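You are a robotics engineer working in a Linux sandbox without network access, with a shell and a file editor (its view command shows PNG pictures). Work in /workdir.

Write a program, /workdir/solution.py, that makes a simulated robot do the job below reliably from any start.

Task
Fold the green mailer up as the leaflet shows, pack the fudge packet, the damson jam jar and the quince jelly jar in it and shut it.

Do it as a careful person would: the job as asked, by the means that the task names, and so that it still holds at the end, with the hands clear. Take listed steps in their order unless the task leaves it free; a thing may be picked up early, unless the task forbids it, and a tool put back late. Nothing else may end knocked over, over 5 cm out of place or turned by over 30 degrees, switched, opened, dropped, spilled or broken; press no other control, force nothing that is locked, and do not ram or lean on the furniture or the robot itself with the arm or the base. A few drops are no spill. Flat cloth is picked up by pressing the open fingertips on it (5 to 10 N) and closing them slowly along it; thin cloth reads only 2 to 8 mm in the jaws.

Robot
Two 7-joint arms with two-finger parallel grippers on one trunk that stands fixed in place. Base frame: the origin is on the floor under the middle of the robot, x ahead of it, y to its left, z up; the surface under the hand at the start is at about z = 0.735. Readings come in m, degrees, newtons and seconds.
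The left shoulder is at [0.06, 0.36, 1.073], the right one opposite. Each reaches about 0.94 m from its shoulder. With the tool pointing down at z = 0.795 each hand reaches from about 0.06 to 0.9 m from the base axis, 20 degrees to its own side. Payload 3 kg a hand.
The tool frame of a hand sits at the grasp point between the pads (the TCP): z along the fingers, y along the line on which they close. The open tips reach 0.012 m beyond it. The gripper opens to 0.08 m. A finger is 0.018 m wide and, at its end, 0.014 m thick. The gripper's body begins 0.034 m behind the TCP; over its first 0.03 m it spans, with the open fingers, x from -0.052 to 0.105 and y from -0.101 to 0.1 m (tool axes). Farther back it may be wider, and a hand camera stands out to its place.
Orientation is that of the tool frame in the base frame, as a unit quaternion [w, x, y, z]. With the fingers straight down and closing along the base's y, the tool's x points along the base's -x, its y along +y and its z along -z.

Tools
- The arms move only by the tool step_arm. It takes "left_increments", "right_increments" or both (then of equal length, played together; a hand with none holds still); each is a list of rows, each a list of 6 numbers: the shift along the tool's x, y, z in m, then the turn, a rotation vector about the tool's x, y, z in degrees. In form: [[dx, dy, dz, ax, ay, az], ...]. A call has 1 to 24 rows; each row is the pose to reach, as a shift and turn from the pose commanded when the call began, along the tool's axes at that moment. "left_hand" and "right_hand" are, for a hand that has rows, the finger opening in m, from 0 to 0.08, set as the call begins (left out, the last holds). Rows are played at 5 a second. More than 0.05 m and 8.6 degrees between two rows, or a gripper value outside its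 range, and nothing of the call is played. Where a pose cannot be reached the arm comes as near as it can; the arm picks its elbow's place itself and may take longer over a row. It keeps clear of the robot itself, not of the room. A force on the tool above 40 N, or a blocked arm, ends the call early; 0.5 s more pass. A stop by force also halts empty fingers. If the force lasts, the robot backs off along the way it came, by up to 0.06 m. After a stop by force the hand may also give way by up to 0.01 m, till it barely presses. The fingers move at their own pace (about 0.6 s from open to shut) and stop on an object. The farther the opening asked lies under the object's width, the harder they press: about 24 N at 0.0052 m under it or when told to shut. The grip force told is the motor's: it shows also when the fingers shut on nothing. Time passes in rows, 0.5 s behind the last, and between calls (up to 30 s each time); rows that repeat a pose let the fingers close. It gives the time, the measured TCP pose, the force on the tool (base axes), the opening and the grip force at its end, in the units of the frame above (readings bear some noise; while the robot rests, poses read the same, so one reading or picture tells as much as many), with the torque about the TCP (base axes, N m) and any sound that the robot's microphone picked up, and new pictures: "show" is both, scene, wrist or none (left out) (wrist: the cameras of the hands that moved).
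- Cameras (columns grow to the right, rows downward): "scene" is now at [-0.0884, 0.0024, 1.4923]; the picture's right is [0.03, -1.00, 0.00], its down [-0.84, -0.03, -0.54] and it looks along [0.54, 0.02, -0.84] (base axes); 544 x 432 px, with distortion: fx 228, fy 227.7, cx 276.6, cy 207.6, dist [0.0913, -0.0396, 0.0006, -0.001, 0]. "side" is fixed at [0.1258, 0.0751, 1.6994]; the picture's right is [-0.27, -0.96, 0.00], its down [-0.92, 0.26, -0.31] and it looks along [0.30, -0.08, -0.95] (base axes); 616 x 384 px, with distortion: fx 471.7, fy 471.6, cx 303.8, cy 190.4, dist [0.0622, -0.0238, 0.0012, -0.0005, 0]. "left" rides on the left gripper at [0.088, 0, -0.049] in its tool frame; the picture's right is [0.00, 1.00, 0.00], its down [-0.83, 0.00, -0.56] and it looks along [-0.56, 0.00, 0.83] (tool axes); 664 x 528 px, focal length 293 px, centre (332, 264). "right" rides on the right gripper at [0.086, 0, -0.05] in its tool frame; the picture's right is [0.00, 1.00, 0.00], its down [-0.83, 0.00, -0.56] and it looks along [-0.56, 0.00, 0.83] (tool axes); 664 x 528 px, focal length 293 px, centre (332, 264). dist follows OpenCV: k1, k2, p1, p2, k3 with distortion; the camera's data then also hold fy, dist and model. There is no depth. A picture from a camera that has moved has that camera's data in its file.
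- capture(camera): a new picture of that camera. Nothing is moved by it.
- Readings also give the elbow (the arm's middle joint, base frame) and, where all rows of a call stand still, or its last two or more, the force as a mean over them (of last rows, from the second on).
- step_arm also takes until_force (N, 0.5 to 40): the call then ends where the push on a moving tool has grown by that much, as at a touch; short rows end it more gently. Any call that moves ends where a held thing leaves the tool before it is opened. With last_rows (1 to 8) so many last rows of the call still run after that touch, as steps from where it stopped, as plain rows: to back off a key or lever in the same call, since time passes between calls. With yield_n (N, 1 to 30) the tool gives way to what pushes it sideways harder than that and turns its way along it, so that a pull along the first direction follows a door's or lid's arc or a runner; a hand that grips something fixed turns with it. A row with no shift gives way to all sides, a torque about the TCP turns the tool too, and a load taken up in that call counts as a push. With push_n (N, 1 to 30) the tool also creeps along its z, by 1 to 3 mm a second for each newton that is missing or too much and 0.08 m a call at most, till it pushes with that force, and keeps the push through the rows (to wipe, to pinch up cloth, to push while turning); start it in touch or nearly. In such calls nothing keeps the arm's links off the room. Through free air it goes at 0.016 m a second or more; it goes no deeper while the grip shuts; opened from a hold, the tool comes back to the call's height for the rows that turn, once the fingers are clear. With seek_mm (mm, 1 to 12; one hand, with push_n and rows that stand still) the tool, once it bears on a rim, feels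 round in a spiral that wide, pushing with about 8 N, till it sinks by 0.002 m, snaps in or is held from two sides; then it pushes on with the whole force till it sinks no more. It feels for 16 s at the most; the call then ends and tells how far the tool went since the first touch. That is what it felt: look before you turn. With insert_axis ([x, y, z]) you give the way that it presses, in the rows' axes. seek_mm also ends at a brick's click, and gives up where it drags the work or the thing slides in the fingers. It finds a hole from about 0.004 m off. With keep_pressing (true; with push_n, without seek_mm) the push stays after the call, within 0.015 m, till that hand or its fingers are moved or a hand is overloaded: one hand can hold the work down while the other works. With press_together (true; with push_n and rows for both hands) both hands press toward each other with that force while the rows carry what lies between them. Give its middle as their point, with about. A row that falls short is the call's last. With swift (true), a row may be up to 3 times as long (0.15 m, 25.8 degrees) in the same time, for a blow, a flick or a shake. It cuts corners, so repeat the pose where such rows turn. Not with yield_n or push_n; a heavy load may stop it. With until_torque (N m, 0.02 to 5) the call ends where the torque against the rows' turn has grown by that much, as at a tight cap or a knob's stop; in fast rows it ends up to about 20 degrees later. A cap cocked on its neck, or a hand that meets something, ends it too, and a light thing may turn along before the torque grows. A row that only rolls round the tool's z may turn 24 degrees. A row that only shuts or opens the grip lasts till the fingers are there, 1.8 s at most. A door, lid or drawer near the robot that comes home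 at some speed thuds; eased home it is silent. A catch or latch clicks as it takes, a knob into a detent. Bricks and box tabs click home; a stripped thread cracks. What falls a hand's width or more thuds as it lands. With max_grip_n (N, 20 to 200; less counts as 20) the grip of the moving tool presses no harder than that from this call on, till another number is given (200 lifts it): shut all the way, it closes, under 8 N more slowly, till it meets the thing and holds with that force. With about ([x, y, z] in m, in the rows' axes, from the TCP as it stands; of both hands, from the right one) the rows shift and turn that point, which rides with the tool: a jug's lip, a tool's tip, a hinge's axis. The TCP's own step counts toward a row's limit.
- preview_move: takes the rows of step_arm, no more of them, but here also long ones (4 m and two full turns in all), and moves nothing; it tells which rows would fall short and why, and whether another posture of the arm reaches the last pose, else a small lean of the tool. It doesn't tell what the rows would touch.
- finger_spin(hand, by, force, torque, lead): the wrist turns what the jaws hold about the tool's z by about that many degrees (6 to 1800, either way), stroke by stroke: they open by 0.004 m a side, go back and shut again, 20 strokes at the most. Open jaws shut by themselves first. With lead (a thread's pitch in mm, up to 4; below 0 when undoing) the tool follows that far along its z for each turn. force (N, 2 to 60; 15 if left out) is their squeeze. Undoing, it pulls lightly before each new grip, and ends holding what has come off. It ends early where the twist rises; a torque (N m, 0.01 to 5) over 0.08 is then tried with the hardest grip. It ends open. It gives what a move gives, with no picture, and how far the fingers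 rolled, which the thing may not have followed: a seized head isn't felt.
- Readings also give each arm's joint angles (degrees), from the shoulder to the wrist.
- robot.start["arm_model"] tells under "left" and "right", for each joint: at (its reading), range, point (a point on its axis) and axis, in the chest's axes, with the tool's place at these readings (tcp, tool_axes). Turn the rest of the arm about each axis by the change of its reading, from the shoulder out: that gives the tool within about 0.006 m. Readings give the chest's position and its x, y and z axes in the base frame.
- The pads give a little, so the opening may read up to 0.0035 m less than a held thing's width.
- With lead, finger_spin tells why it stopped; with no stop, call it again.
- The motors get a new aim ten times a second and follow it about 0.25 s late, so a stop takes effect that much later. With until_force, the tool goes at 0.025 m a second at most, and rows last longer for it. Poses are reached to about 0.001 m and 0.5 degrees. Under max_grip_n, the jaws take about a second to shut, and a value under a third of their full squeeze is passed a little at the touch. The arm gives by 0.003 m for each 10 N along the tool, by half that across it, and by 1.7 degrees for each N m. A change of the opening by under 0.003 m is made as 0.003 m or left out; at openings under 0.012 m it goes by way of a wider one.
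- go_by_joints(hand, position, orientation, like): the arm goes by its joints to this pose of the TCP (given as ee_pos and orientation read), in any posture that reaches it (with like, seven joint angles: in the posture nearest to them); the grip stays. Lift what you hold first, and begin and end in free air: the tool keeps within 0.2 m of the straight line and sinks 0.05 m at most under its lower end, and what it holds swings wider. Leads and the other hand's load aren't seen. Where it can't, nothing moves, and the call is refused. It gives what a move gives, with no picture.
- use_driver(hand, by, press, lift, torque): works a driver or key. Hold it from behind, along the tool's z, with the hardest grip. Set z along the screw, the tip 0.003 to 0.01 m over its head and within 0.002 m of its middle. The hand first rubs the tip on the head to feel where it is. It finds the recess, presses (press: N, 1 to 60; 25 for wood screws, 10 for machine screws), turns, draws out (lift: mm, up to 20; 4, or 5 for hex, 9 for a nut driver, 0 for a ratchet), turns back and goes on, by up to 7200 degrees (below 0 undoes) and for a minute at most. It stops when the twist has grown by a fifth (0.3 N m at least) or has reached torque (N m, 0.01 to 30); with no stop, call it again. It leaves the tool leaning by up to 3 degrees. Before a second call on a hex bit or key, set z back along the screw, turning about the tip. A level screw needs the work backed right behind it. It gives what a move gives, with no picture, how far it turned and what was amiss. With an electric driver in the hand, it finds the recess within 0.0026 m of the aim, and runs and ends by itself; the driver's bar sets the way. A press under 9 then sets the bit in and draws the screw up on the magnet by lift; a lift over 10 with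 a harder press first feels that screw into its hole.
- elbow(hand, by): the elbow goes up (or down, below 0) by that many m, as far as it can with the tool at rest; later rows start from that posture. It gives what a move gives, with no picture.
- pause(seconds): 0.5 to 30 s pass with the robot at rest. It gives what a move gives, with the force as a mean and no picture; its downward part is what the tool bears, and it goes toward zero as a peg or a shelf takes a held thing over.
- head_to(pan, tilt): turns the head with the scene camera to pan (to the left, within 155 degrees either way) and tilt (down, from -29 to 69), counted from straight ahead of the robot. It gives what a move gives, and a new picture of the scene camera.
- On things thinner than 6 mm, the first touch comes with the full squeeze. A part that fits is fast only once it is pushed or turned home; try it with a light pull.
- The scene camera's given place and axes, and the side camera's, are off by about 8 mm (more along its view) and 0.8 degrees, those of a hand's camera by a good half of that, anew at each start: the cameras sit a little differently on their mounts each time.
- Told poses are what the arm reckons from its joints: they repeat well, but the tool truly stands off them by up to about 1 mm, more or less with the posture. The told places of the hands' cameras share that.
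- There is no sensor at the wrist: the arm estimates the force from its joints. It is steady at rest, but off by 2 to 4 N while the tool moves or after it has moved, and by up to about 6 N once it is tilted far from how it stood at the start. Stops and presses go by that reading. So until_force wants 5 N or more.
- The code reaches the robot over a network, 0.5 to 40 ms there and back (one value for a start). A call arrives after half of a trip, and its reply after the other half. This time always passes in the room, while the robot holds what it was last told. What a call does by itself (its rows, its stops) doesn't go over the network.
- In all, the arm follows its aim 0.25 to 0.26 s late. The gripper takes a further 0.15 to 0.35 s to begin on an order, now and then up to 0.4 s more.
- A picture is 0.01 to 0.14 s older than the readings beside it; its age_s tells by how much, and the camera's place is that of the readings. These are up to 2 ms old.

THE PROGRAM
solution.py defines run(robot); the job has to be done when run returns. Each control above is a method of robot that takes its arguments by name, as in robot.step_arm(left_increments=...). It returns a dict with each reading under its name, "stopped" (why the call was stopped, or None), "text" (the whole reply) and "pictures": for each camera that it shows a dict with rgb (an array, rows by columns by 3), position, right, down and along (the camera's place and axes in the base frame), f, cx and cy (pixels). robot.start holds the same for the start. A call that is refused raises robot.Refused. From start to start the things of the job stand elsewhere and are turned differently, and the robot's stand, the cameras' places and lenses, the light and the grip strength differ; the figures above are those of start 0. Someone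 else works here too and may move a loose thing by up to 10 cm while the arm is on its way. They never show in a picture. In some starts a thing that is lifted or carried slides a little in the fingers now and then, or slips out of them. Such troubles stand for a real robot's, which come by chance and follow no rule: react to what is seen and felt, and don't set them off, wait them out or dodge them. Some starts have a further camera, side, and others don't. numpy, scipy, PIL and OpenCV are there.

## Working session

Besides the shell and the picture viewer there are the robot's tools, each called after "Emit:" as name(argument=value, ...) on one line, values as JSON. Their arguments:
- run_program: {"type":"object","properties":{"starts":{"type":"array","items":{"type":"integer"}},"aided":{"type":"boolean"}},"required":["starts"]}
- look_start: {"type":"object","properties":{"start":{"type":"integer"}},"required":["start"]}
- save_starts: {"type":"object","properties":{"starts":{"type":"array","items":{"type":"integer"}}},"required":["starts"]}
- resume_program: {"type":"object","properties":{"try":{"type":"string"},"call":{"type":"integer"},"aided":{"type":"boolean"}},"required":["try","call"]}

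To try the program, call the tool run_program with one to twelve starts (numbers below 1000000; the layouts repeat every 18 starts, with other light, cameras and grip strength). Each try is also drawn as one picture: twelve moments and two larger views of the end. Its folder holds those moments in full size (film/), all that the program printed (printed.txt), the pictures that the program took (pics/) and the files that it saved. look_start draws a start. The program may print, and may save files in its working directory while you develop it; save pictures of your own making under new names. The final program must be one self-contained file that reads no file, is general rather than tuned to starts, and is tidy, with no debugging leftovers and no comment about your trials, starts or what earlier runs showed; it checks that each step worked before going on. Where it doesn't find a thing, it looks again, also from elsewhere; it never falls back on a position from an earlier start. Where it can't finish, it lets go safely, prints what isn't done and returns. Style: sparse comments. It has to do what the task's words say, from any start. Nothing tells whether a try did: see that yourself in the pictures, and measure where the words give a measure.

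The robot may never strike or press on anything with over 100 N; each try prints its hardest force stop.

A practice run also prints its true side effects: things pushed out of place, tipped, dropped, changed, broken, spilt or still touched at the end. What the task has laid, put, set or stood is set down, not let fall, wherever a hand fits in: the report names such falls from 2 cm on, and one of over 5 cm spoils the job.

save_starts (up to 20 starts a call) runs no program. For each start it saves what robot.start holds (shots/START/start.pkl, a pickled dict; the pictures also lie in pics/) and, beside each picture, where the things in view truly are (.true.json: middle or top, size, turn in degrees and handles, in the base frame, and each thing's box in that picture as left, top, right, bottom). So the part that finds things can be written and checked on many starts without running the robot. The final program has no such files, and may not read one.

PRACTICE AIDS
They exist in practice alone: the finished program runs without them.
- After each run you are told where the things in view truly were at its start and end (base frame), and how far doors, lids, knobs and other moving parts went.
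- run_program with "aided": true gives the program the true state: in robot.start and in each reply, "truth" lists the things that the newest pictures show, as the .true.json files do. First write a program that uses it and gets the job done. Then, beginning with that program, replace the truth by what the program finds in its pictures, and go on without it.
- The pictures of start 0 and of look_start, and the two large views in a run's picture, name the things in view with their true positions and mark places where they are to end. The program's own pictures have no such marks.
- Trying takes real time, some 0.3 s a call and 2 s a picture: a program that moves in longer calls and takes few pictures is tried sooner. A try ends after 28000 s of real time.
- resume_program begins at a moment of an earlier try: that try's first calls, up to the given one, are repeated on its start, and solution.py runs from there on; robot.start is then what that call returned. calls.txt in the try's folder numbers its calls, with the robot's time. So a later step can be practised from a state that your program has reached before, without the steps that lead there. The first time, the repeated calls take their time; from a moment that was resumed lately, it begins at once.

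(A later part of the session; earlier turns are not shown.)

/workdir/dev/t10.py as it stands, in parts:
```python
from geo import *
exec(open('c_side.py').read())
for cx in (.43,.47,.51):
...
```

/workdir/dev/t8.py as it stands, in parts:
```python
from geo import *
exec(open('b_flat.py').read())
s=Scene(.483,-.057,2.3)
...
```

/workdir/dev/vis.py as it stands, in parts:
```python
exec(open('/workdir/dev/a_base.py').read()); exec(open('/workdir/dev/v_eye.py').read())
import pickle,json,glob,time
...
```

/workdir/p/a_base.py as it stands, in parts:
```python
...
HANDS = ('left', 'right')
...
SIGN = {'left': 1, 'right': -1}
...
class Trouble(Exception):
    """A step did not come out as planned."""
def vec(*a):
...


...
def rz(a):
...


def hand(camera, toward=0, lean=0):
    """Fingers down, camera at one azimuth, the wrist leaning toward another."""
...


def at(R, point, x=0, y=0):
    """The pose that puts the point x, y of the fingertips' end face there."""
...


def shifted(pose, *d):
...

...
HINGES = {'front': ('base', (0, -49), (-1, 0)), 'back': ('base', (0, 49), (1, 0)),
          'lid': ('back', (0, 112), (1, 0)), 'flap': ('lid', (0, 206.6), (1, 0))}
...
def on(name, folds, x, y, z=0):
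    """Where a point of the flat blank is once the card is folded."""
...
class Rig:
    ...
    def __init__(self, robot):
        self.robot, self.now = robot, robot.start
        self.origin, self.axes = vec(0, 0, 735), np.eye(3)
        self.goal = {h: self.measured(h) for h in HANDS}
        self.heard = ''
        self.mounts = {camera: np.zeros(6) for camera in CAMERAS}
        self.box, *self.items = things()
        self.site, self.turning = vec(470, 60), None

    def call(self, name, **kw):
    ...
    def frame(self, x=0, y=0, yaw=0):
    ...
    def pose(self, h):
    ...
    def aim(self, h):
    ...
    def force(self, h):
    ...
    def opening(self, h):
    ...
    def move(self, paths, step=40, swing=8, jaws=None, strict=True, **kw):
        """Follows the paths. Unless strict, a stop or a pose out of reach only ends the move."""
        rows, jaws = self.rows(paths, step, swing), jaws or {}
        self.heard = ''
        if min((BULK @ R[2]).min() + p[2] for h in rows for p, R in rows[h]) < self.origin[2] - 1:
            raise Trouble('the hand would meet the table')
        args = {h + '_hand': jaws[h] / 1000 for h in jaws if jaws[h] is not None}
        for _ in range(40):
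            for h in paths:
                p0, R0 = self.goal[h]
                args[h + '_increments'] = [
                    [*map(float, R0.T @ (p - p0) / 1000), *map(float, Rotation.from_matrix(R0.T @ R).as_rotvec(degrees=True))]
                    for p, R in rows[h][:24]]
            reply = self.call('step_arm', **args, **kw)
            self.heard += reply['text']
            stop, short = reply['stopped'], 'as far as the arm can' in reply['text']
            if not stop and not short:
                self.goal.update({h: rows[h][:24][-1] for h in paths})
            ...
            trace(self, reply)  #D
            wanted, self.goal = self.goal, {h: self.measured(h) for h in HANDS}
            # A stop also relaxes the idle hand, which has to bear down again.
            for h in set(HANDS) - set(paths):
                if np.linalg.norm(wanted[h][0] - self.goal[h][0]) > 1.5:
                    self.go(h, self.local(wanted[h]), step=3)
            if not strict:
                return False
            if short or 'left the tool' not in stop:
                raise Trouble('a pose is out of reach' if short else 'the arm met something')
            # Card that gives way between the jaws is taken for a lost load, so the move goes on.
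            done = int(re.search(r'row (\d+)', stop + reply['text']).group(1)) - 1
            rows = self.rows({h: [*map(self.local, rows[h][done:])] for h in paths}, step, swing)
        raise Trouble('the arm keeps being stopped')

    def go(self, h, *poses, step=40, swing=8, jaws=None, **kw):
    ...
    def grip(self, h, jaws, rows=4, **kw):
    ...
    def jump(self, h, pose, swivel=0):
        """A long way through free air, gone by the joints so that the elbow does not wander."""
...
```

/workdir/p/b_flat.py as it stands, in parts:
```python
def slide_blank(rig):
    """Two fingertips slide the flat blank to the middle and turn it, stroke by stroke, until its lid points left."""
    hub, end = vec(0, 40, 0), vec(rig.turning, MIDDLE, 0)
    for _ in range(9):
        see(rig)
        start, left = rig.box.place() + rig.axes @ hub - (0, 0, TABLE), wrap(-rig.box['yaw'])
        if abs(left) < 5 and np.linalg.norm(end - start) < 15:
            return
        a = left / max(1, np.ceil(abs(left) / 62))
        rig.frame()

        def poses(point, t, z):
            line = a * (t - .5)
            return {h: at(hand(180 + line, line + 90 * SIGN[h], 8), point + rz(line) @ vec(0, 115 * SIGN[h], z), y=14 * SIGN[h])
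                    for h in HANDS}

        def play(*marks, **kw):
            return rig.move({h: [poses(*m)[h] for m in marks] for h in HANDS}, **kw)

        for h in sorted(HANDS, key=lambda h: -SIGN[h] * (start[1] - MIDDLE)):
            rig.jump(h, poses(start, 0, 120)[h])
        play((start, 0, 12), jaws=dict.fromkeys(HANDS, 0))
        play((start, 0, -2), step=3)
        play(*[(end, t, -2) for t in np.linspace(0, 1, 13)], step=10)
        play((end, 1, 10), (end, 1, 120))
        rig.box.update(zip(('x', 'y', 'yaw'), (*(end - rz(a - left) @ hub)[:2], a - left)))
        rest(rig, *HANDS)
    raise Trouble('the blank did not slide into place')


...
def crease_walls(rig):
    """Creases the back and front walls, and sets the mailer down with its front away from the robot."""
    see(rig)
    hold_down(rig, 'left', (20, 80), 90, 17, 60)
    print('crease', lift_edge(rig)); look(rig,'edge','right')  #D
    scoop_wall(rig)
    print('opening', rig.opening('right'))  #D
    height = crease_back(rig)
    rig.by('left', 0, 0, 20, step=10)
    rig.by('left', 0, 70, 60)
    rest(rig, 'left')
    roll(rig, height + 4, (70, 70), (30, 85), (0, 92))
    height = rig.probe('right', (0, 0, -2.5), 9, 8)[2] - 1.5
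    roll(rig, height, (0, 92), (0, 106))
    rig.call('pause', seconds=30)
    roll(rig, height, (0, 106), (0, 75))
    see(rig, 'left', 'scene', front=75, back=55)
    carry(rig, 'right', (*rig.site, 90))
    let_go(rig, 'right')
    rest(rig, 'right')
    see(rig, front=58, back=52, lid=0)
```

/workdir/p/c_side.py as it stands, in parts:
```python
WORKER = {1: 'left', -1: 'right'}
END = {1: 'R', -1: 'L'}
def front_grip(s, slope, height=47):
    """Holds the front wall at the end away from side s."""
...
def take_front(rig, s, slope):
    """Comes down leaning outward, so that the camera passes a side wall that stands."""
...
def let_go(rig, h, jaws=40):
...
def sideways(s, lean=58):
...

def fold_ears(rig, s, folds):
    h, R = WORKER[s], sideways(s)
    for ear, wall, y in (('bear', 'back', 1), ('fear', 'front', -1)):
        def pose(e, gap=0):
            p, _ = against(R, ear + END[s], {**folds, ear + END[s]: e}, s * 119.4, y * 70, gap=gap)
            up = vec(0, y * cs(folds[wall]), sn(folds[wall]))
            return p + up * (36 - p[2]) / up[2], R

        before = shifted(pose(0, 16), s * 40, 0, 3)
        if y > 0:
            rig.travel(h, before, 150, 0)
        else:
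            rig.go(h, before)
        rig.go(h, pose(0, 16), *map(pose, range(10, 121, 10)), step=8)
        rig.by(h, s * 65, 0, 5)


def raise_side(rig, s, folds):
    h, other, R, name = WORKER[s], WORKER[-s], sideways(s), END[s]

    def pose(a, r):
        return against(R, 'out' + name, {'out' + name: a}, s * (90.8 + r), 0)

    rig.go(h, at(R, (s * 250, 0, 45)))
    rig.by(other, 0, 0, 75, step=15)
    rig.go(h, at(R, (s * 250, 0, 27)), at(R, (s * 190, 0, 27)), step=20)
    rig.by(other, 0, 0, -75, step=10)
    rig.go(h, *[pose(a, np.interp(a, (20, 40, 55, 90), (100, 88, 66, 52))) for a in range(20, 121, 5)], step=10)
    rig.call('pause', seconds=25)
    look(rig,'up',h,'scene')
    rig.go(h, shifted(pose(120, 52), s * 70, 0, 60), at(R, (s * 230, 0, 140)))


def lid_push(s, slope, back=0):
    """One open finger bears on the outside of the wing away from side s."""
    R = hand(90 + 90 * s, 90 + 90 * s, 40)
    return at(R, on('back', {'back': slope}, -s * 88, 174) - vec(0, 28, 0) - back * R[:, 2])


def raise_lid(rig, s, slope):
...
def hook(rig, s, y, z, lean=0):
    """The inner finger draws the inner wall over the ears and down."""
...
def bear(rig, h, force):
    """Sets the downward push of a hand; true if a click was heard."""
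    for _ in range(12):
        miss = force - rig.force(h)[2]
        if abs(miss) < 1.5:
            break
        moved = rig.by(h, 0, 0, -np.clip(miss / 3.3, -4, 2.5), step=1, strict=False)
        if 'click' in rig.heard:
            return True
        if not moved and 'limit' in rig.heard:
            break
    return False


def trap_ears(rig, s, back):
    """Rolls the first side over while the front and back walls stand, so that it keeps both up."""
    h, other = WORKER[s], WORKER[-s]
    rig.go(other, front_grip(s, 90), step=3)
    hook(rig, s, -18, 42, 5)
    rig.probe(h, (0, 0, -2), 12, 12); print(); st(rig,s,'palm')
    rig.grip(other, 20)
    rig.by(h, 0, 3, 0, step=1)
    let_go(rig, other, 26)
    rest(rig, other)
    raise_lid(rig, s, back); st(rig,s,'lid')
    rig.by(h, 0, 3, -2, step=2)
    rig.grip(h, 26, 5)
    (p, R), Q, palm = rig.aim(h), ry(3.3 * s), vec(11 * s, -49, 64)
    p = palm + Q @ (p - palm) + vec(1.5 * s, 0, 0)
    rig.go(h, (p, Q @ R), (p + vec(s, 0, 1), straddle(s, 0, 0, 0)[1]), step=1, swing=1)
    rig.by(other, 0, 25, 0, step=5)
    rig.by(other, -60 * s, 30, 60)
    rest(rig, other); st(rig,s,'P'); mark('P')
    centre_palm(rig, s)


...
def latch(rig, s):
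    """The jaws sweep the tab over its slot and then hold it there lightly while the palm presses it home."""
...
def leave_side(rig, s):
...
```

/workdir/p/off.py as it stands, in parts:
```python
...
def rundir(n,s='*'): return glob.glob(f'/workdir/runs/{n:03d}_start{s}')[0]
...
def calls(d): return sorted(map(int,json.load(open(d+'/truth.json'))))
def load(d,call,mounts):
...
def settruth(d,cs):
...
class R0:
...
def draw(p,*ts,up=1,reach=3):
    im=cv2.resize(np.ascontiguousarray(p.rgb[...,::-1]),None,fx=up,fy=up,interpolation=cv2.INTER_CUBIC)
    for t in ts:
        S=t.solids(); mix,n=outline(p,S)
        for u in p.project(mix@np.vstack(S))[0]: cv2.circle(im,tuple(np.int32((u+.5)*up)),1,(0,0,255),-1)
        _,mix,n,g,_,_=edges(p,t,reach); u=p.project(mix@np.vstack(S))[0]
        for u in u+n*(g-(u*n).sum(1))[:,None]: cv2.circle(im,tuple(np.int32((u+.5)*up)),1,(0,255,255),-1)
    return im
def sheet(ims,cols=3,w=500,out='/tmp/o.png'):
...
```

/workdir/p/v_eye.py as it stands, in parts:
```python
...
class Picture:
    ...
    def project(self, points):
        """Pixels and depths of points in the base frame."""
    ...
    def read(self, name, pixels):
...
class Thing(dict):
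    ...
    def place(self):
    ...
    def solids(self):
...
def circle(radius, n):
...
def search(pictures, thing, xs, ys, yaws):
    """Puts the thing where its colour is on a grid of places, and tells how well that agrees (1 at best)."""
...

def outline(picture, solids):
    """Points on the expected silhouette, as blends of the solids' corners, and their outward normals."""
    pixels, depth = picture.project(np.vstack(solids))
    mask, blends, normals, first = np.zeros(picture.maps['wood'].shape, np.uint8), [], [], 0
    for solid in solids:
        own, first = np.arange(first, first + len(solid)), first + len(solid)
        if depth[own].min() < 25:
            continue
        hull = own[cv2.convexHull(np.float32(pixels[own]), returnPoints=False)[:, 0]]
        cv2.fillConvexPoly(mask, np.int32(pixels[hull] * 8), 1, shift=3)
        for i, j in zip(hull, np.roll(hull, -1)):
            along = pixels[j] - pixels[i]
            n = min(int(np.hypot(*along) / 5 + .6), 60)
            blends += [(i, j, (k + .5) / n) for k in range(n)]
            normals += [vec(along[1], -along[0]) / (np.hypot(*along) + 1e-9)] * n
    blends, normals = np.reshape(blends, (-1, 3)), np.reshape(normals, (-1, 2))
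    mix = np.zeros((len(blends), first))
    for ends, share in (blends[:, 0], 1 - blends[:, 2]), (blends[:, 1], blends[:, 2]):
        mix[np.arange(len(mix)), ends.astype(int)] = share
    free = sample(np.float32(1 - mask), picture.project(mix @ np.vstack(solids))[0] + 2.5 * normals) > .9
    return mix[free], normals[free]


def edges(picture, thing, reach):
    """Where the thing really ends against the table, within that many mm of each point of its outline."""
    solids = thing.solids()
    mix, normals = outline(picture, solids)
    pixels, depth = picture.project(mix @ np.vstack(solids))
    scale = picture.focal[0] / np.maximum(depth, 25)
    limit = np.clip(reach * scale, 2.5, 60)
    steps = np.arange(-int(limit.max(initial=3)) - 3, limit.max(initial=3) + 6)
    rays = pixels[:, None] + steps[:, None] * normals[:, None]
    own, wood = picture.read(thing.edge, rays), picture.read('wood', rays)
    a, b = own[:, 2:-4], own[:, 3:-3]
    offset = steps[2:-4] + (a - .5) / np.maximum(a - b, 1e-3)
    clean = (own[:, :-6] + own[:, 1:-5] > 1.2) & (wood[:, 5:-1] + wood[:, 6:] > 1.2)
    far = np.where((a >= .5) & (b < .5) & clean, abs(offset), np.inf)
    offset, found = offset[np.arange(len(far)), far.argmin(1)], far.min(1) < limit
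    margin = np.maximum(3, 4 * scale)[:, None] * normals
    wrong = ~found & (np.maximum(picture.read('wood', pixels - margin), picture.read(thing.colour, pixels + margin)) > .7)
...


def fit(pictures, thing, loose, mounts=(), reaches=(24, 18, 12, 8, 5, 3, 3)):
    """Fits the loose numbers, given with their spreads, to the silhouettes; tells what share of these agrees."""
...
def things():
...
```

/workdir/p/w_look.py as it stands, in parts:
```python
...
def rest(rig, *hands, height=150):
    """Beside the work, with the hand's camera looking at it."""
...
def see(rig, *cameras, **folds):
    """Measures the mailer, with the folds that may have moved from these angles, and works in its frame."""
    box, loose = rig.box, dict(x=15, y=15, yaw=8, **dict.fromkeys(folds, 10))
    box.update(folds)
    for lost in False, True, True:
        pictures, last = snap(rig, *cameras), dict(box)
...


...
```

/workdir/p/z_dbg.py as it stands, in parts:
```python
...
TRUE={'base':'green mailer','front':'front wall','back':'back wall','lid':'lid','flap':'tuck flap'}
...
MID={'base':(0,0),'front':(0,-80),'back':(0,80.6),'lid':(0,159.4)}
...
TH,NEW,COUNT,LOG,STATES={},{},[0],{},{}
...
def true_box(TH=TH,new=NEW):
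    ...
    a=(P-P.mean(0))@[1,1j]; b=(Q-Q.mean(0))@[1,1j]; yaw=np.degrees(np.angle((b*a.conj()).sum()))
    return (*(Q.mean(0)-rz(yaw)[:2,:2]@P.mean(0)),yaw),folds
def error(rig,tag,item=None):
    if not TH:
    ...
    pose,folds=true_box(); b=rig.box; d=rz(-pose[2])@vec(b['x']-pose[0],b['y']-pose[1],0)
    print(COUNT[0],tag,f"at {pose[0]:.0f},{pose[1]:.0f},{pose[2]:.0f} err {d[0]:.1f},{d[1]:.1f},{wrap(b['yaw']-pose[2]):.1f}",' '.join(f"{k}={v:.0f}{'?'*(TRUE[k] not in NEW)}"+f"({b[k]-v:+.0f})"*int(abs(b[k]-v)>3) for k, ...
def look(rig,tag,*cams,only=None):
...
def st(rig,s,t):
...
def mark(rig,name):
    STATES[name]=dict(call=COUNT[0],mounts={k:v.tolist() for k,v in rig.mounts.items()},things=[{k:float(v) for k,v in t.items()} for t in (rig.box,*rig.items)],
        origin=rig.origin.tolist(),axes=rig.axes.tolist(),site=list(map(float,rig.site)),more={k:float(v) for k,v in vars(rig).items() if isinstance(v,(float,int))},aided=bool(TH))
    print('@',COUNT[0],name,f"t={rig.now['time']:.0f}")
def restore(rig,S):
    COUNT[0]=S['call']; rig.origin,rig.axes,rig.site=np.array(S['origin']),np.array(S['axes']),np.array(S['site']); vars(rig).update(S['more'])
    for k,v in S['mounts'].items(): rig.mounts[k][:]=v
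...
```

```bash
cd /workdir/p; python3 - <<'E'
s=open('b_flat.py').read()
s=s.replace("""        play((start, 0, -2), step=3)
        play(*[(end, t, -2) for t in np.linspace(0, 1, 13)], step=10)
        play((end, 1, 10), (end, 1, 120))
        rig.box.update(zip(('x', 'y', 'yaw'), (*(end - rz(a - left) @ hub)[:2], a - left)))
""","""        play((start, 0, -1), step=3)
        if play(*[(end, t, -1) for t in np.linspace(0, 1, 2 + int(abs(a) / 4))], step=7, strict=False):
            rig.box.update(zip(('x', 'y', 'yaw'), (*(end - rz(a - left) @ hub)[:2], a - left)))
        rig.move({h: [shifted(rig.aim(h), 0, 0, z) for z in (12, 120)] for h in HANDS})
""")
open('b_flat.py','w').write(s)
E
./mk.py run=125 from=slide_blank
```

```text
125_start0 68
```

Emit:
resume_program(try="125_start0", call=68, aided=true)

```text
start 0: the program ran to its end; ended at 356 s after 127 calls; force stops 3, the hardest at 40 N; side effects: none; picture: runs/128_start0/film.png
truly, at the start (base frame, m): green mailer middle [0.356, -0.044, 0.736], turned -61.0 degrees; fudge packet middle [0.535, -0.258, 0.744], turned -79.0 degrees; green mailer inside top [0.359, -0.042, 0.738], turned -61.0 degrees; damson jam jar middle [0.29, 0.311, 0.755], turned 96.0 degrees; quince jelly jar middle [0.527, 0.223, 0.755], turned 25.0 degrees; leaflet middle [0.75, -0.106, 0.868], turned -99.0 degrees; green mailer left lid wing middle [0.445, 0.123, 0.736], turned to 0.0 degrees (shut 90.0, open 0.0); green mailer right lid wing middle [0.545, -0.055, 0.736], turned to 0.0 degrees (shut 90.0, open 0.0); green mailer right back ear middle [0.478, -0.1, 0.736], turned to 0.0 degrees (shut 90.0, open 0.0); green mailer tuck flap middle [0.561, 0.071, 0.736], turned to -0.0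 degrees (shut 90.0, open 0.0); green mailer left back ear middle [0.372, 0.09, 0.736], turned to 0.0 degrees (shut 90.0, open 0.0); green mailer right inner wall middle [0.449, -0.211, 0.736], turned to -0.0 degrees (shut 90.0, open 0.0); green mailer right wall top middle [0.433, -0.181, 0.736], turned to -0.0 degrees (shut 90.0, open 0.0); green mailer lid middle [0.495, 0.034, 0.736], turned to -0.0 degrees (shut 90.0, open 0.0); green mailer right outer wall middle [0.416, -0.151, 0.736], turned to -0.0 degrees (shut 90.0, open 0.0); green mailer back wall middle [0.426, -0.004, 0.736], turned to -0.0 degrees (shut 90.0, open 0.0)
truly, at the end (base frame, m): green mailer middle [0.47, 0.007, 0.736], turned 90.0 degrees; fudge packet middle [0.451, -0.4, 0.744], turned 0.0 degrees; green mailer inside top [0.466, 0.007, 0.738], turned 90.0 degrees; damson jam jar middle [0.459, 0.482, 0.755], turned 96.0 degrees; quince jelly jar middle [0.58, 0.481, 0.755], turned 25.0 degrees; green mailer left lid wing middle [0.365, -0.095, 0.831], turned to 0.0 degrees (shut 90.0, open 0.0); green mailer left inner wall middle [0.47, -0.184, 0.737], turned to 0.0 degrees (shut 90.0, open 0.0); green mailer right inner wall middle [0.47, 0.198, 0.738], turned to -0.0 degrees (shut 90.0, open 0.0); green mailer right lid wing middle [0.365, 0.109, 0.831], turned to 0.3 degrees (shut 90.0, open 0.0); green mailer left wall top middle [0.47, -0.15, 0.737], turned to 0.0 degrees (shut 90.0, open 0.0); green mailer right wall top middle [0.47, 0.164, 0.737], turned to -0.0 degrees (shut 90.0, open 0.0); green mailer left front ear middle [0.533, -0.102, 0.763], turned to 0.2 degrees (shut 90.0, open 0.0); green mailer left back ear middle [0.406, -0.102, 0.762], turned to 0.1 degrees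 (shut 90.0, open 0.0); green mailer right front ear middle [0.533, 0.116, 0.763], turned to 0.1 degrees (shut 90.0, open 0.0); green mailer right back ear middle [0.406, 0.116, 0.762], turned to 0.3 degrees (shut 90.0, open 0.0); green mailer left outer wall middle [0.47, -0.115, 0.737], turned to 0.2 degrees (shut 90.0, open 0.0)
truly, parts that move: green mailer left lid wing turns from 90 (shut) to 0 (open) degrees: 0 at the start, 0 to 0.8 on the way, 0 at the end; green mailer right lid wing turns from 90 (shut) to 0 (open) degrees: 0 at the start, 0 to 0.3 on the way, 0.3 at the end; green mailer right back ear turns from 90 (shut) to 0 (open) degrees: 0 at the start, 0 to 0.3 on the way, 0.3 at the end; green mailer tuck flap turns from 90 (shut) to 0 (open) degrees: -0 at the start, -0 to 0.2 on the way, 0.1 at the end; green mailer left back ear turns from 90 (shut) to 0 (open) degrees: 0 at the start, 0 to 0.1 on the way, 0.1 at the end; green mailer right inner wall turns from 90 (shut) to 0 (open) degrees: -0 at the start, -0 to -0 on the way, -0 at the end; green mailer right wall top turns from 90 (shut) to 0 (open) degrees: -0 at the start, -0 to -0 on the way, -0 at the end; green mailer lid turns from 90 (shut) to 0 (open) degrees: -0 at the start, -0 to 1.1 on the way, 0 at the end
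@ 68 slide_blank t=125
71 see 0.94 at 356,-44,-61 err 0.1,0.7,0.1  
  MSG 76 stopped in row 5 (right hand): the force on the tool passed its limit at 40 N (the readings are from after the stop); the commanded pose is now the measured one
  l p=[457 78 16] F=[-2 -2 2] o=0 q=[ 30 29  6 136 21 15 -16]
  r p=[355 -99 18] F=[ 0 -1 6] o=10 q=[ 32 24 15 155 34 -8 42]
84 see 0.93 at 370,-31,-61 err 0.3,0.5,0.2  
  MSG 89 stopped in row 20 (right hand): the force on the tool passed its limit at 40 N (the readings are from after the stop); the commanded pose is now the measured one
  l p=[390 107 16] F=[-2 -3 4] o=0 q=[ 34 25 10 149 50 -2 15]
  r p=[463 -86 18] F=[-3 -3 2] o=0 q=[ 10 31 20 138 -10 12 16]
97 see 0.04 at 415,-29,-17 err -47.3,-16.5,-50.4  
100 see 0.94 at 415,-29,-17 err 0.9,0.7,0.1  
  MSG 105 stopped in row 4 (right hand): the force on the tool passed its limit at 40 N (the readings are from after the stop); the commanded pose is now the measured one
  l p=[437 113 16] F=[ 0 -3 3] o=0 q=[ 26 26  9 144 28  6  2]
  r p=[418 -92 17] F=[ 0 -2 -1] o=0 q=[ 30 26  9 146 27  3 16]
113 see 0.95 at 416,-30,-14 err 0.5,0.6,-0.1  
126 see 0.95 at 425,-30,-3 err 0.7,0.6,0.1  
@ 126 crease_walls t=204
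129 see 0.94 at 425,-30,-3 err 0.7,0.6,0.1  
crease -0.704676703450275
149 edge back=9 |1,1,0.1 t9
154 under back=31 |1,11,-0.3 t31
opening 2.9
height 42.799999999999955
168 92 front=-5 back=92 |1,86,-1.6 t92
118 l p=[-45 200 17] F=[-6 1 25] o=69 q=[ 16 24  1 149 97 43 11]
118 r p=[ 39 101 132] F=[ 0 -3 4] o=3 q=[102 50 -62 108 43 61 24]
171 118 front=-13 back=115 |3,110,-9.2 t116
187 see 0.92 at 427,-31,-3 err 0.5,0.2,0.0 front=74(+4) back=59 
195 see 0.87 at 470,7,90 err -0.4,-1.2,-0.1 front=74?(-10) back=59?(+4) lid=0?(-5) 
DONE
@ 195 end t=356
```

```bash
cd /workdir/p; cat > x1.py <<'E'
def trace(rig,reply): pass
def xp(rig):
    end=vec(440,10,0); rig.frame()
    for name,lean,jaws,z,step,kw in(('now',8,0,-1,7,{}),('jaws14',8,14,-1,7,{}),('lean25',25,0,-1,7,{}),('slow',8,0,-1,3,{}),('light',8,0,1,7,{}),('fast',8,0,-1,15,{}),('flat',0,0,-1,7,{})):
        def P(line,z): return {h:at(hand(180+line,line+90*SIGN[h],lean),end+rz(line)@vec(0,(115+8*(lean==0))*SIGN[h],z),y=(14+jaws/2)*SIGN[h]) for h in HANDS}
        def play(*m,**k): return rig.move({h:[P(*x)[h] for x in m] for h in HANDS},**k)
        for h in HANDS: rig.jump(h,P(0,100)[h])
        play((0,12),jaws=dict.fromkeys(HANDS,jaws)); play((0,z),step=3); a=0; out=[]
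        for b in(-28,28,-28,28,0):
            if not play(*[(t,z) for t in np.linspace(a,b,9)[1:]],step=step,strict=False,**kw):
                out.append(re.search(r'row \d+ \(.',rig.heard).group(0)[4:]+f"{rig.opening('left'):.0f}/{rig.opening('right'):.0f}"); rig.move({h:[shifted(rig.aim(h),0,0,10)] for h in HANDS}); play((b,12),jaws=dict.fromkeys(HANDS,jaws)); play((b,z),step=3)
            a=b
        print(name,out,rig.force('left').round(),rig.force('right').round()); play((0,12),(0,100)); look(rig,'')
STAGES=(xp,)
E
./mk.py run=128 from=crease_walls as=xp x=x1.py
```

```text
128_start0 126
```

Emit:
resume_program(try="128_start0", call=126, aided=true)

```text
start 0: the program ran to its end; ended at 387 s after 92 calls; force stops 7, the hardest at 40 N; side effects: none; picture: runs/129_start0/film.png
truly, at the start (base frame, m): green mailer middle [0.356, -0.044, 0.736], turned -61.0 degrees; fudge packet middle [0.535, -0.258, 0.744], turned -79.0 degrees; green mailer inside top [0.359, -0.042, 0.738], turned -61.0 degrees; damson jam jar middle [0.29, 0.311, 0.755], turned 96.0 degrees; quince jelly jar middle [0.527, 0.223, 0.755], turned 25.0 degrees; leaflet middle [0.75, -0.106, 0.868], turned -99.0 degrees; green mailer left lid wing middle [0.445, 0.123, 0.736], turned to 0.0 degrees (shut 90.0, open 0.0); green mailer right lid wing middle [0.545, -0.055, 0.736], turned to 0.0 degrees (shut 90.0, open 0.0); green mailer right back ear middle [0.478, -0.1, 0.736], turned to 0.0 degrees (shut 90.0, open 0.0); green mailer tuck flap middle [0.561, 0.071, 0.736], turned to -0.0 degrees (shut 90.0, open 0.0); green mailer left back ear middle [0.372, 0.09, 0.736], turned to 0.0 degrees (shut 90.0, open 0.0); green mailer right inner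 wall middle [0.449, -0.211, 0.736], turned to -0.0 degrees (shut 90.0, open 0.0); green mailer right wall top middle [0.433, -0.181, 0.736], turned to -0.0 degrees (shut 90.0, open 0.0); green mailer lid middle [0.495, 0.034, 0.736], turned to -0.0 degrees (shut 90.0, open 0.0); green mailer right outer wall middle [0.416, -0.151, 0.736], turned to -0.0 degrees (shut 90.0, open 0.0); green mailer back wall middle [0.426, -0.004, 0.736], turned to -0.0 degrees (shut 90.0, open 0.0)
truly, at the end (base frame, m): green mailer middle [0.408, 0.062, 0.737], turned -95.0 degrees; fudge packet middle [0.451, -0.4, 0.744], turned 0.0 degrees; green mailer inside top [0.412, 0.062, 0.738], turned -95.0 degrees; damson jam jar middle [0.459, 0.482, 0.755], turned 96.0 degrees; quince jelly jar middle [0.58, 0.481, 0.755], turned 25.0 degrees; green mailer right wall top middle [0.394, -0.094, 0.737], turned to -0.0 degrees (shut 90.0, open 0.0); green mailer right inner wall middle [0.391, -0.128, 0.737], turned to 0.0 degrees (shut 90.0, open 0.0); green mailer right outer wall middle [0.397, -0.06, 0.737], turned to -0.0 degrees (shut 90.0, open 0.0); green mailer right back ear middle [0.477, -0.053, 0.737], turned to 0.2 degrees (shut 90.0, open 0.0); green mailer left outer wall middle [0.419, 0.184, 0.737], turned to 0.0 degrees (shut 90.0, open 0.0); green mailer left back ear middle [0.496, 0.164, 0.737], turned to 0.2 degrees (shut 90.0, open 0.0); green mailer back wall middle [0.488, 0.055, 0.737], turned to 0.0 degrees (shut 90.0, open 0.0); green mailer left wall top middle [0.422, 0.219, 0.737], turned to -0.0 degrees (shut 90.0, open 0.0); green mailer left front ear middle [0.339, 0.178, 0.737], turned to 0.2 degrees (shut 90.0, open 0.0); green mailer front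 wall middle [0.328, 0.07, 0.737], turned to 0.0 degrees (shut 90.0, open 0.0); green mailer right lid wing middle [0.557, -0.054, 0.737], turned to 0.2 degrees (shut 90.0, open 0.0)
truly, parts that move: green mailer left lid wing turns from 90 (shut) to 0 (open) degrees: 0 at the start, 0 to 0.8 on the way, 0.8 at the end; green mailer right lid wing turns from 90 (shut) to 0 (open) degrees: 0 at the start, 0 to 0.2 on the way, 0.2 at the end; green mailer right back ear turns from 90 (shut) to 0 (open) degrees: 0 at the start, 0 to 0.2 on the way, 0.2 at the end; green mailer tuck flap turns from 90 (shut) to 0 (open) degrees: -0 at the start, -0 to 0.2 on the way, 0.1 at the end; green mailer left back ear turns from 90 (shut) to 0 (open) degrees: 0 at the start, 0 to 0.2 on the way, 0.2 at the end; green mailer right inner wall turns from 90 (shut) to 0 (open) degrees: -0 at the start, -0 to 0.1 on the way, 0 at the end; green mailer right wall top turns from 90 (shut) to 0 (open) degrees: -0 at the start, -0 to 0.1 on the way, -0 at the end; green mailer lid turns from 90 (shut) to 0 (open) degrees: -0 at the start, -0 to -0 on the way, 0 at the end
@ 126 xp t=204
now [] [-6. -2.  9.] [ 6. -3.  7.]
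137   |422,-28,-1.6 
jaws14 [] [-6.  0. 13.] [ 6. -0.  8.]
148   |421,-27,-1.9 
lean25 ['8 (r0/9'] [-7. -1. 12.] [ 6. -3. 11.]
162   |408,-15,-33.4 
slow [] [-4. -1. 12.] [ 6. -2.  6.]
176   |419,-12,-32.4 
light [] [-1. -3.  5.] [ 3. -2.  4.]
187   |394,-9,-26.5 
fast [] [-5. -1.  9.] [ 7. -2.  7.]
198   |381,-1,-32.0 
flat ['3 (r0/0', '8 (r0/0', '7 (l0/0'] [-2.  0. 12.] [-0. -4.  9.]
218   |408,62,-95.1 
DONE
@ 218 end t=387
```

```bash
cd /workdir/p; python3 - <<'E'
s=open('b_flat.py').read()
s=s.replace("y=14 * SIGN[h])\n","y=21 * SIGN[h])\n").replace("jaws=dict.fromkeys(HANDS, 0))","jaws=dict.fromkeys(HANDS, 14))").replace("(start, 0, -1)","(start, 0, -.5)").replace("(end, t, -1)","(end, t, -.5)").replace("step=7, strict=False","step=10, strict=False")
s=s.replace("see(rig, front=58, back=52, lid=0)","see(rig, front=62, back=56)").replace("range(9):","range(12):")
open('b_flat.py','w').write(s)

s=open('a_base.py').read()
s=s.replace("self.box, *self.items = things()\n","self.box, *self.items = things()\n        self.folds = {}\n")
s=s.replace("""        for _ in range(40):
            for h in paths:
                p0""","""        jolts = 0
        for _ in range(40):
            for h in paths:
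                p0""")
s=s.replace("""            if short or 'left the tool' not in stop:
                raise Trouble('a pose is out of reach' if short else 'the arm met something')
            # Card that gives way between the jaws is taken for a lost load, so the move goes on.
""","""            # Card that gives way between the jaws is taken for a lost load, and one jolt may be card that caught.
            jolts += 'left the tool' not in (stop or '')
            if short or jolts > 1:
                raise Trouble('a pose is out of reach' if short else 'the arm met something')
""")
open('a_base.py','w').write(s)

s=open('w_look.py').read()
s=s.replace('''    """Measures the mailer, with the folds that may have moved from these angles, and works in its frame."""
    box, loose = rig.box, dict(x=15, y=15, yaw=8, **dict.fromkeys(folds, 10))
    box.update(folds)
''','''    """Measures the mailer and works in its frame from then on. Folds are expected near the angles last given."""
    rig.folds.update(folds)
    box, loose = rig.box, dict(x=15, y=15, yaw=8, **{k: 10 for k, a in rig.folds.items() if a not in (0, 90)})
    box.update(rig.folds)
''')
open('w_look.py','w').write(s)

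s=open('z_dbg.py').read()
s=s.replace("""    return (*(Q.mean(0)-rz(yaw)[:2,:2]@P.mean(0)),yaw),folds
""","""    pose=(*(Q.mean(0)-rz(yaw)[:2,:2]@P.mean(0)),yaw)
    for w,e in(('back','bear'),('front','fear')):
        for k in(e+'L',e+'R'):
            if TRUE[w] not in new and TRUE[k] in new:
                c=rz(-yaw)@(vec(*new[TRUE[k]]['centre'])*1000-vec(*pose[:2],735))
                folds[w]=min(np.arange(0,120,.5),key=lambda a:np.linalg.norm(on(k,{**folds,w:a},*MID[k])-c)); TH[TRUE[w]]={'now':folds[w]}
    return pose,folds
""").replace("site=list(map(float,rig.site)),","site=list(map(float,rig.site)),folds=dict(rig.folds),").replace("vars(rig).update(S['more'])","vars(rig).update(S['more']); rig.folds=S.get('folds',dict(front=62,back=56))")
s=s.replace("{'?'*(TRUE[k] not in NEW)}\"+f\"({b[k]-v:+.0f})\"*int(abs(b[k]-v)>3)","{'?'*(TRUE[k] not in NEW)}\"+f\"({b[k]-v:+.0f})\"*int(abs(b[k]-v)>3)")
open('z_dbg.py','w').write(s)

s=open('c_side.py').read()
s=s.replace("def fold_ears(rig, s, folds):\n    h, R = WORKER[s], sideways(s)","def fold_ears(rig, s):\n    h, R, folds = WORKER[s], sideways(s), rig.box").replace("def raise_side(rig, s, folds):","def raise_side(rig, s):")
s=s.replace("    look(rig,'up',h,'scene')\n","")
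s=s.replace("""def lid_push""",'''def prepare_sides(rig):
    """On each side the ears are creased inward and the outer wall upward, while the other hand holds the front."""
    for s in 1, -1:
        h, end = WORKER[s], END[s]
        take_front(rig, s, rig.box['front'])
        if s < 0:
            let_go(rig, h)
            rest(rig, h)
        see(rig, front=max(62, rig.box['front']))
        fold_ears(rig, s)
        raise_side(rig, s)
        rest(rig, h)
        see(rig, **{'fear' + end: 80, 'bear' + end: 80, 'out' + end: 62, 'top' + end: 3, 'in' + end: 3})


def lid_push''')
s=s.replace("def trap_ears(rig, s, back):","def trap_ears(rig, s):").replace("raise_lid(rig, s, back); st(rig,s,'lid')","raise_lid(rig, s, rig.box['back'])\n    st(rig,s,'lid')  #D").replace("; print(); st(rig,s,'palm')","\n    st(rig,s,'palm')  #D").replace("rest(rig, other); st(rig,s,'P'); mark('P')","rest(rig, other)\n    st(rig,s,'P')  #D")
s+='''

def rolled(s):
    return {k + END[s]: 90 for k in ('fear', 'bear', 'out', 'top', 'in')}


def hook_left(rig):
    trap_ears(rig, -1)


def latch_left(rig):
    latch(rig, -1)
    leave_side(rig, -1)
    see(rig, front=86, back=86, **rolled(-1))


def hook_right(rig):
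    take_front(rig, 1, rig.box['front'])
    let_go(rig, 'left')
    rig.go('right', front_grip(1, 89), step=3)
    rest(rig, 'left')
    see(rig, front=89)
    hook(rig, 1, 0, 31)
    rig.grip('left', 26)
    let_go(rig, 'right', 26)
    rest(rig, 'right')
    st(rig,1,'hooked')  #D


def latch_right(rig):
    latch(rig, 1)
    leave_side(rig, 1)
    see(rig, front=90, back=90, **rolled(1))
'''
open('c_side.py','w').write(s)
E
echo "

STAGES = clear_table, slide_blank, crease_walls, prepare_sides, hook_left, latch_left, hook_right, latch_right" > y_main.py; ./mk.py; python3 dry.py | tail -3;  ./mk.py run=128 from=end as=prepare_sides v=1
```

```text
@ 269 latch_right t=0
DONE
@ 278 end t=0
128_start0 195
```

Emit:
resume_program(try="128_start0", call=195, aided=true)

```text
start 0: the program ran to its end; ended at 367 s after 15 calls; force stops 0; side effects: treat box front is still touched; picture: runs/130_start0/film.png
truly, at the start (base frame, m): green mailer middle [0.356, -0.044, 0.736], turned -61.0 degrees; fudge packet middle [0.535, -0.258, 0.744], turned -79.0 degrees; green mailer inside top [0.359, -0.042, 0.738], turned -61.0 degrees; damson jam jar middle [0.29, 0.311, 0.755], turned 96.0 degrees; quince jelly jar middle [0.527, 0.223, 0.755], turned 25.0 degrees; leaflet middle [0.75, -0.106, 0.868], turned -99.0 degrees; green mailer left lid wing middle [0.445, 0.123, 0.736], turned to 0.0 degrees (shut 90.0, open 0.0); green mailer right lid wing middle [0.545, -0.055, 0.736], turned to 0.0 degrees (shut 90.0, open 0.0); green mailer right back ear middle [0.478, -0.1, 0.736], turned to 0.0 degrees (shut 90.0, open 0.0); green mailer tuck flap middle [0.561, 0.071, 0.736], turned to -0.0 degrees (shut 90.0, open 0.0); green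 mailer left back ear middle [0.372, 0.09, 0.736], turned to 0.0 degrees (shut 90.0, open 0.0); green mailer right inner wall middle [0.449, -0.211, 0.736], turned to -0.0 degrees (shut 90.0, open 0.0); green mailer right wall top middle [0.433, -0.181, 0.736], turned to -0.0 degrees (shut 90.0, open 0.0); green mailer lid middle [0.495, 0.034, 0.736], turned to -0.0 degrees (shut 90.0, open 0.0); green mailer right outer wall middle [0.416, -0.151, 0.736], turned to -0.0 degrees (shut 90.0, open 0.0); green mailer back wall middle [0.426, -0.004, 0.736], turned to -0.0 degrees (shut 90.0, open 0.0)
truly, at the end (base frame, m): green mailer middle [0.471, 0.007, 0.736], turned 90.0 degrees; fudge packet middle [0.451, -0.4, 0.744], turned 0.0 degrees; green mailer inside top [0.467, 0.007, 0.738], turned 90.0 degrees; damson jam jar middle [0.459, 0.482, 0.755], turned 96.0 degrees; green mailer left front ear middle [0.533, -0.102, 0.764], turned to 0.2 degrees (shut 90.0, open 0.0); green mailer front wall middle [0.533, 0.007, 0.765], turned to 64.2 degrees (shut 90.0, open 0.0); green mailer left outer wall middle [0.471, -0.115, 0.737], turned to 0.1 degrees (shut 90.0, open 0.0); green mailer left wall top middle [0.471, -0.15, 0.737], turned to 0.0 degrees (shut 90.0, open 0.0); green mailer left back ear middle [0.406, -0.102, 0.762], turned to 0.1 degrees (shut 90.0, open 0.0); green mailer back wall middle [0.405, 0.007, 0.764], turned to 58.7 degrees (shut 90.0, open 0.0); green mailer left inner wall middle [0.471, -0.184, 0.737], turned to 0.0 degrees (shut 90.0, open 0.0); green mailer right front ear middle [0.533, 0.116, 0.764], turned to 0.1 degrees (shut 90.0, open 0.0); green mailer left lid wing middle [0.365, -0.095, 0.83], turned to 0.0 degrees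 (shut 90.0, open 0.0); green mailer lid middle [0.364, 0.007, 0.831], turned to -0.1 degrees (shut 90.0, open 0.0); green mailer right outer wall middle [0.471, 0.13, 0.737], turned to 0.4 degrees (shut 90.0, open 0.0); leaflet middle [0.75, -0.106, 0.868], turned -99.0 degrees
truly, parts that move: green mailer left lid wing turns from 90 (shut) to 0 (open) degrees: 0 at the start, 0 to 0.8 on the way, 0 at the end; green mailer right lid wing turns from 90 (shut) to 0 (open) degrees: 0 at the start, 0 to 0.3 on the way, 0.3 at the end; green mailer right back ear turns from 90 (shut) to 0 (open) degrees: 0 at the start, 0 to 0.3 on the way, 0.3 at the end; green mailer tuck flap turns from 90 (shut) to 0 (open) degrees: -0 at the start, -0 to 0.2 on the way, 0.1 at the end; green mailer left back ear turns from 90 (shut) to 0 (open) degrees: 0 at the start, 0 to 0.1 on the way, 0.1 at the end; green mailer right inner wall turns from 90 (shut) to 0 (open) degrees: -0 at the start, -0 to -0 on the way, -0 at the end; green mailer right wall top turns from 90 (shut) to 0 (open) degrees: -0 at the start, -0 to -0 on the way, -0 at the end; green mailer lid turns from 90 (shut) to 0 (open) degrees: -0 at the start, -0.1 to 1.1 on the way, -0.1 at the end
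@ 195 prepare_sides t=356
204 see 0.58 at 471,7,90 err -0.6,-0.1,-0.0 front=64 back=59(+4) lid=-0(-5) 
207 see 0.57 at 471,7,90 err -0.6,-0.1,-0.0 front=64 back=59(+4) lid=-0(-5) 
210 see 0.58 at 471,7,90 err -0.6,-0.1,-0.1 front=64 back=59(+4) lid=-0(-5) 
FAILED 210 Trouble('the mailer does not look as it should') ['prepare_sides:902', 'see:529']
```

```bash
cd /workdir/p; cat > t3.py <<'E'
from off import *
# t3.py run stage lastcall folds...
n,stage,last=int(sys.argv[1]),sys.argv[2],int(sys.argv[3]); d=rundir(n); r=R0(d,stage); f=eval('dict('+sys.argv[4]+')')
cs_=[c for c in calls(d) if last-3<c<=last]; P=[load(d,c,r.mounts) for c in cs_]; settruth(d,cs_)
r.box.update(dict.fromkeys(HINGES,0)); r.box.update(f); pose,_=true_box(); r.box.update(zip(('x','y','yaw'),pose))
q=fit(P,r.box,dict(x=15,y=15,yaw=8,**{k:10 for k,a in f.items() if a not in(0,90)})); error(r,f'{q:.2f}')
print([(len(e[1]),e[5]) for e in [edges(p,r.box,3) for p in P]])
ims=[draw(p,r.box,up=2) for p in P]
if P[-1].cam=='scene': ims[-1]=draw(P[-1],r.box,up=5)[350:1300,750:1950]
sheet(ims,3,660)
E
python3 t3.py 130 prepare_sides 204 "front=62,back=56"
```

```text
0 0.58 at 471,7,90 err -0.7,-0.3,-0.2 front=64 back=59 
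[(170, np.int64(2)), (37, np.int64(98)), (58, np.int64(0))]
```

View /tmp/o.png

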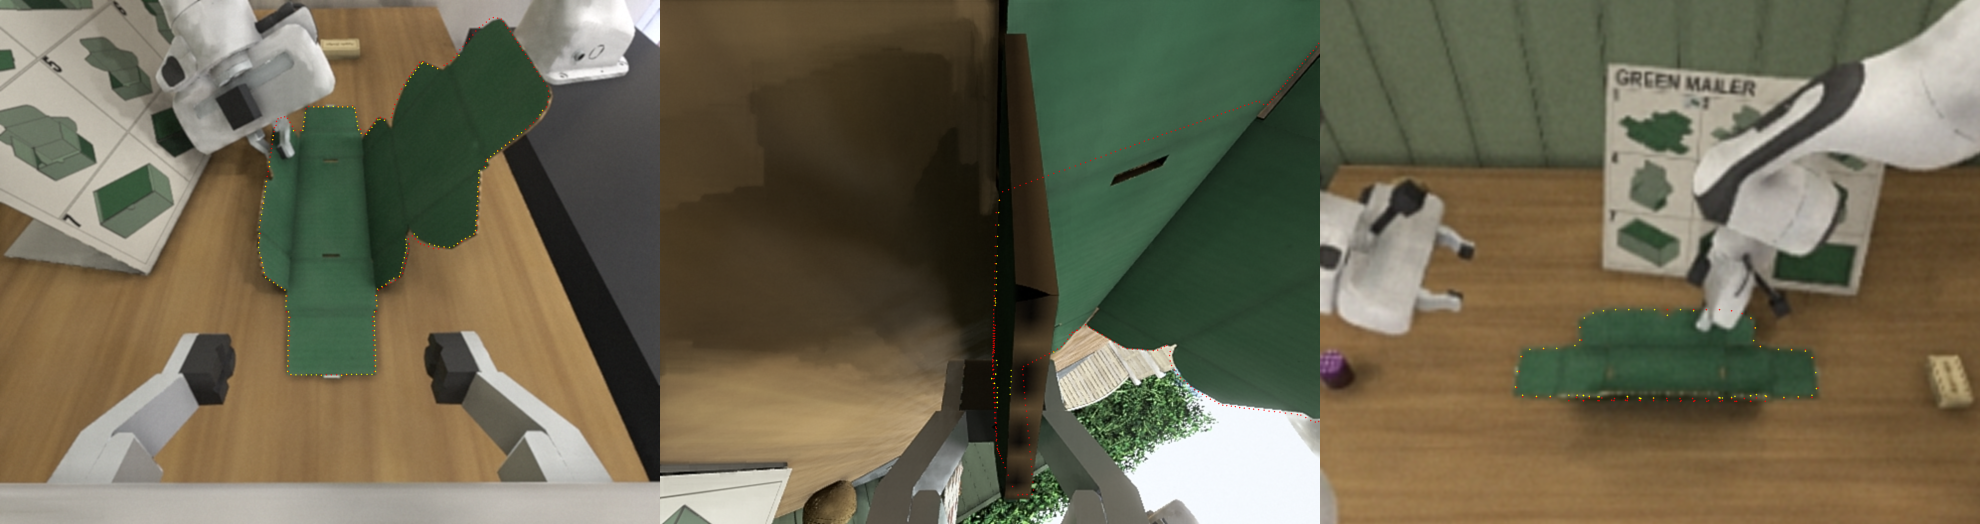

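```bash
cd /workdir/p; python3 - <<'E'
s=open('v_eye.py').read()
s=s.replace("def outline(picture, solids):","def outline(picture, solids, flat):").replace("""        if depth[own].min() < 25:
            continue
""","""        if depth[own].min() < 25:
            continue
        if flat:  # The cut edges of card are brown, so only the face turned to the camera counts.
            n = len(solid) // 2
            own = own[n:] if (picture.eye - solid[0]) @ (solid[n] - solid[0]) > 0 else own[:n]
""").replace("mix, normals = outline(picture, solids)","mix, normals = outline(picture, solids, thing.solid is None)")
open('v_eye.py','w').write(s)
s=open('off.py').read().replace("outline(p,S)","outline(p,S,t.solid is None)"); open('off.py','w').write(s)
s=open('c_side.py').read()
s=s.replace("see(rig, front=max(62","see(rig, h, 'scene', front=max(62").replace("see(rig, **{'fear'","see(rig, h, 'scene', **{'fear'").replace("see(rig, front=89)","see(rig, 'left', 'scene', front=89)")
open('c_side.py','w').write(s)
s=open('w_look.py').read()
s=s.replace("    box.update(rig.folds)\n","    box.update(dict.fromkeys(HINGES, 0), **rig.folds)\n")
open('w_look.py','w').write(s)
E
cat > t1.py <<'E'
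from off import *
res=[]
for s in (0,3,8,15):
    d=rundir(122,s); r=R0(); cs_=calls(d)[:7]; P=[load(d,c,r.mounts) for c in cs_]; settruth(d,cs_); r.box.update(zip(('x','y','yaw'),np.array(true_box()[0])+(4,-4,2)))
    q=fit(P,r.box,dict(x=30,y=30,yaw=20),r.mounts.values(),(30,24,18,12,8,5,3,2,2)); error(r,f'{q:.2f}')
    for p in P:
        if p.cam=='scene': continue
        _,mix,n,g,_,_=edges(p,r.box,4); W=mix@np.vstack(r.box.solids()); u,dep=p.project(W); L=(W-r.box.place())@rz(r.box['yaw'])
        res+=[(abs(a[0]),a[1],e) for a,e in zip(L,(g-(u*n).sum(1))*dep/p.focal[0])]
res=np.array(res); print(np.std(res[:,2]),np.median(res[:,2]))
im=np.full((800,520,3),255,np.uint8)
for x,y,e in res: cv2.circle(im,(int(20+2*x),int(560-2*y)),2,(0,0,255) if e>1 else (255,0,0) if e<-1 else (0,180,255) if e>.4 else (255,200,0) if e<-.4 else (160,160,160),-1)
cv2.imwrite('/tmp/o.png',im)
E
python3 t1.py; ./mk.py run=128 from=end as=prepare_sides v=1
```

```text
0 0.95 at 356,-44,-61 err -0.2,1.0,0.0  
0 0.94 at 577,192,-150 err 0.3,0.5,-0.1  
0 0.88 at 502,127,132 err 1.5,0.3,-0.1  
0 0.92 at 531,182,-79 err -0.7,0.5,0.2  
1.0176594748299999 0.009305179816895416
128_start0 195
```

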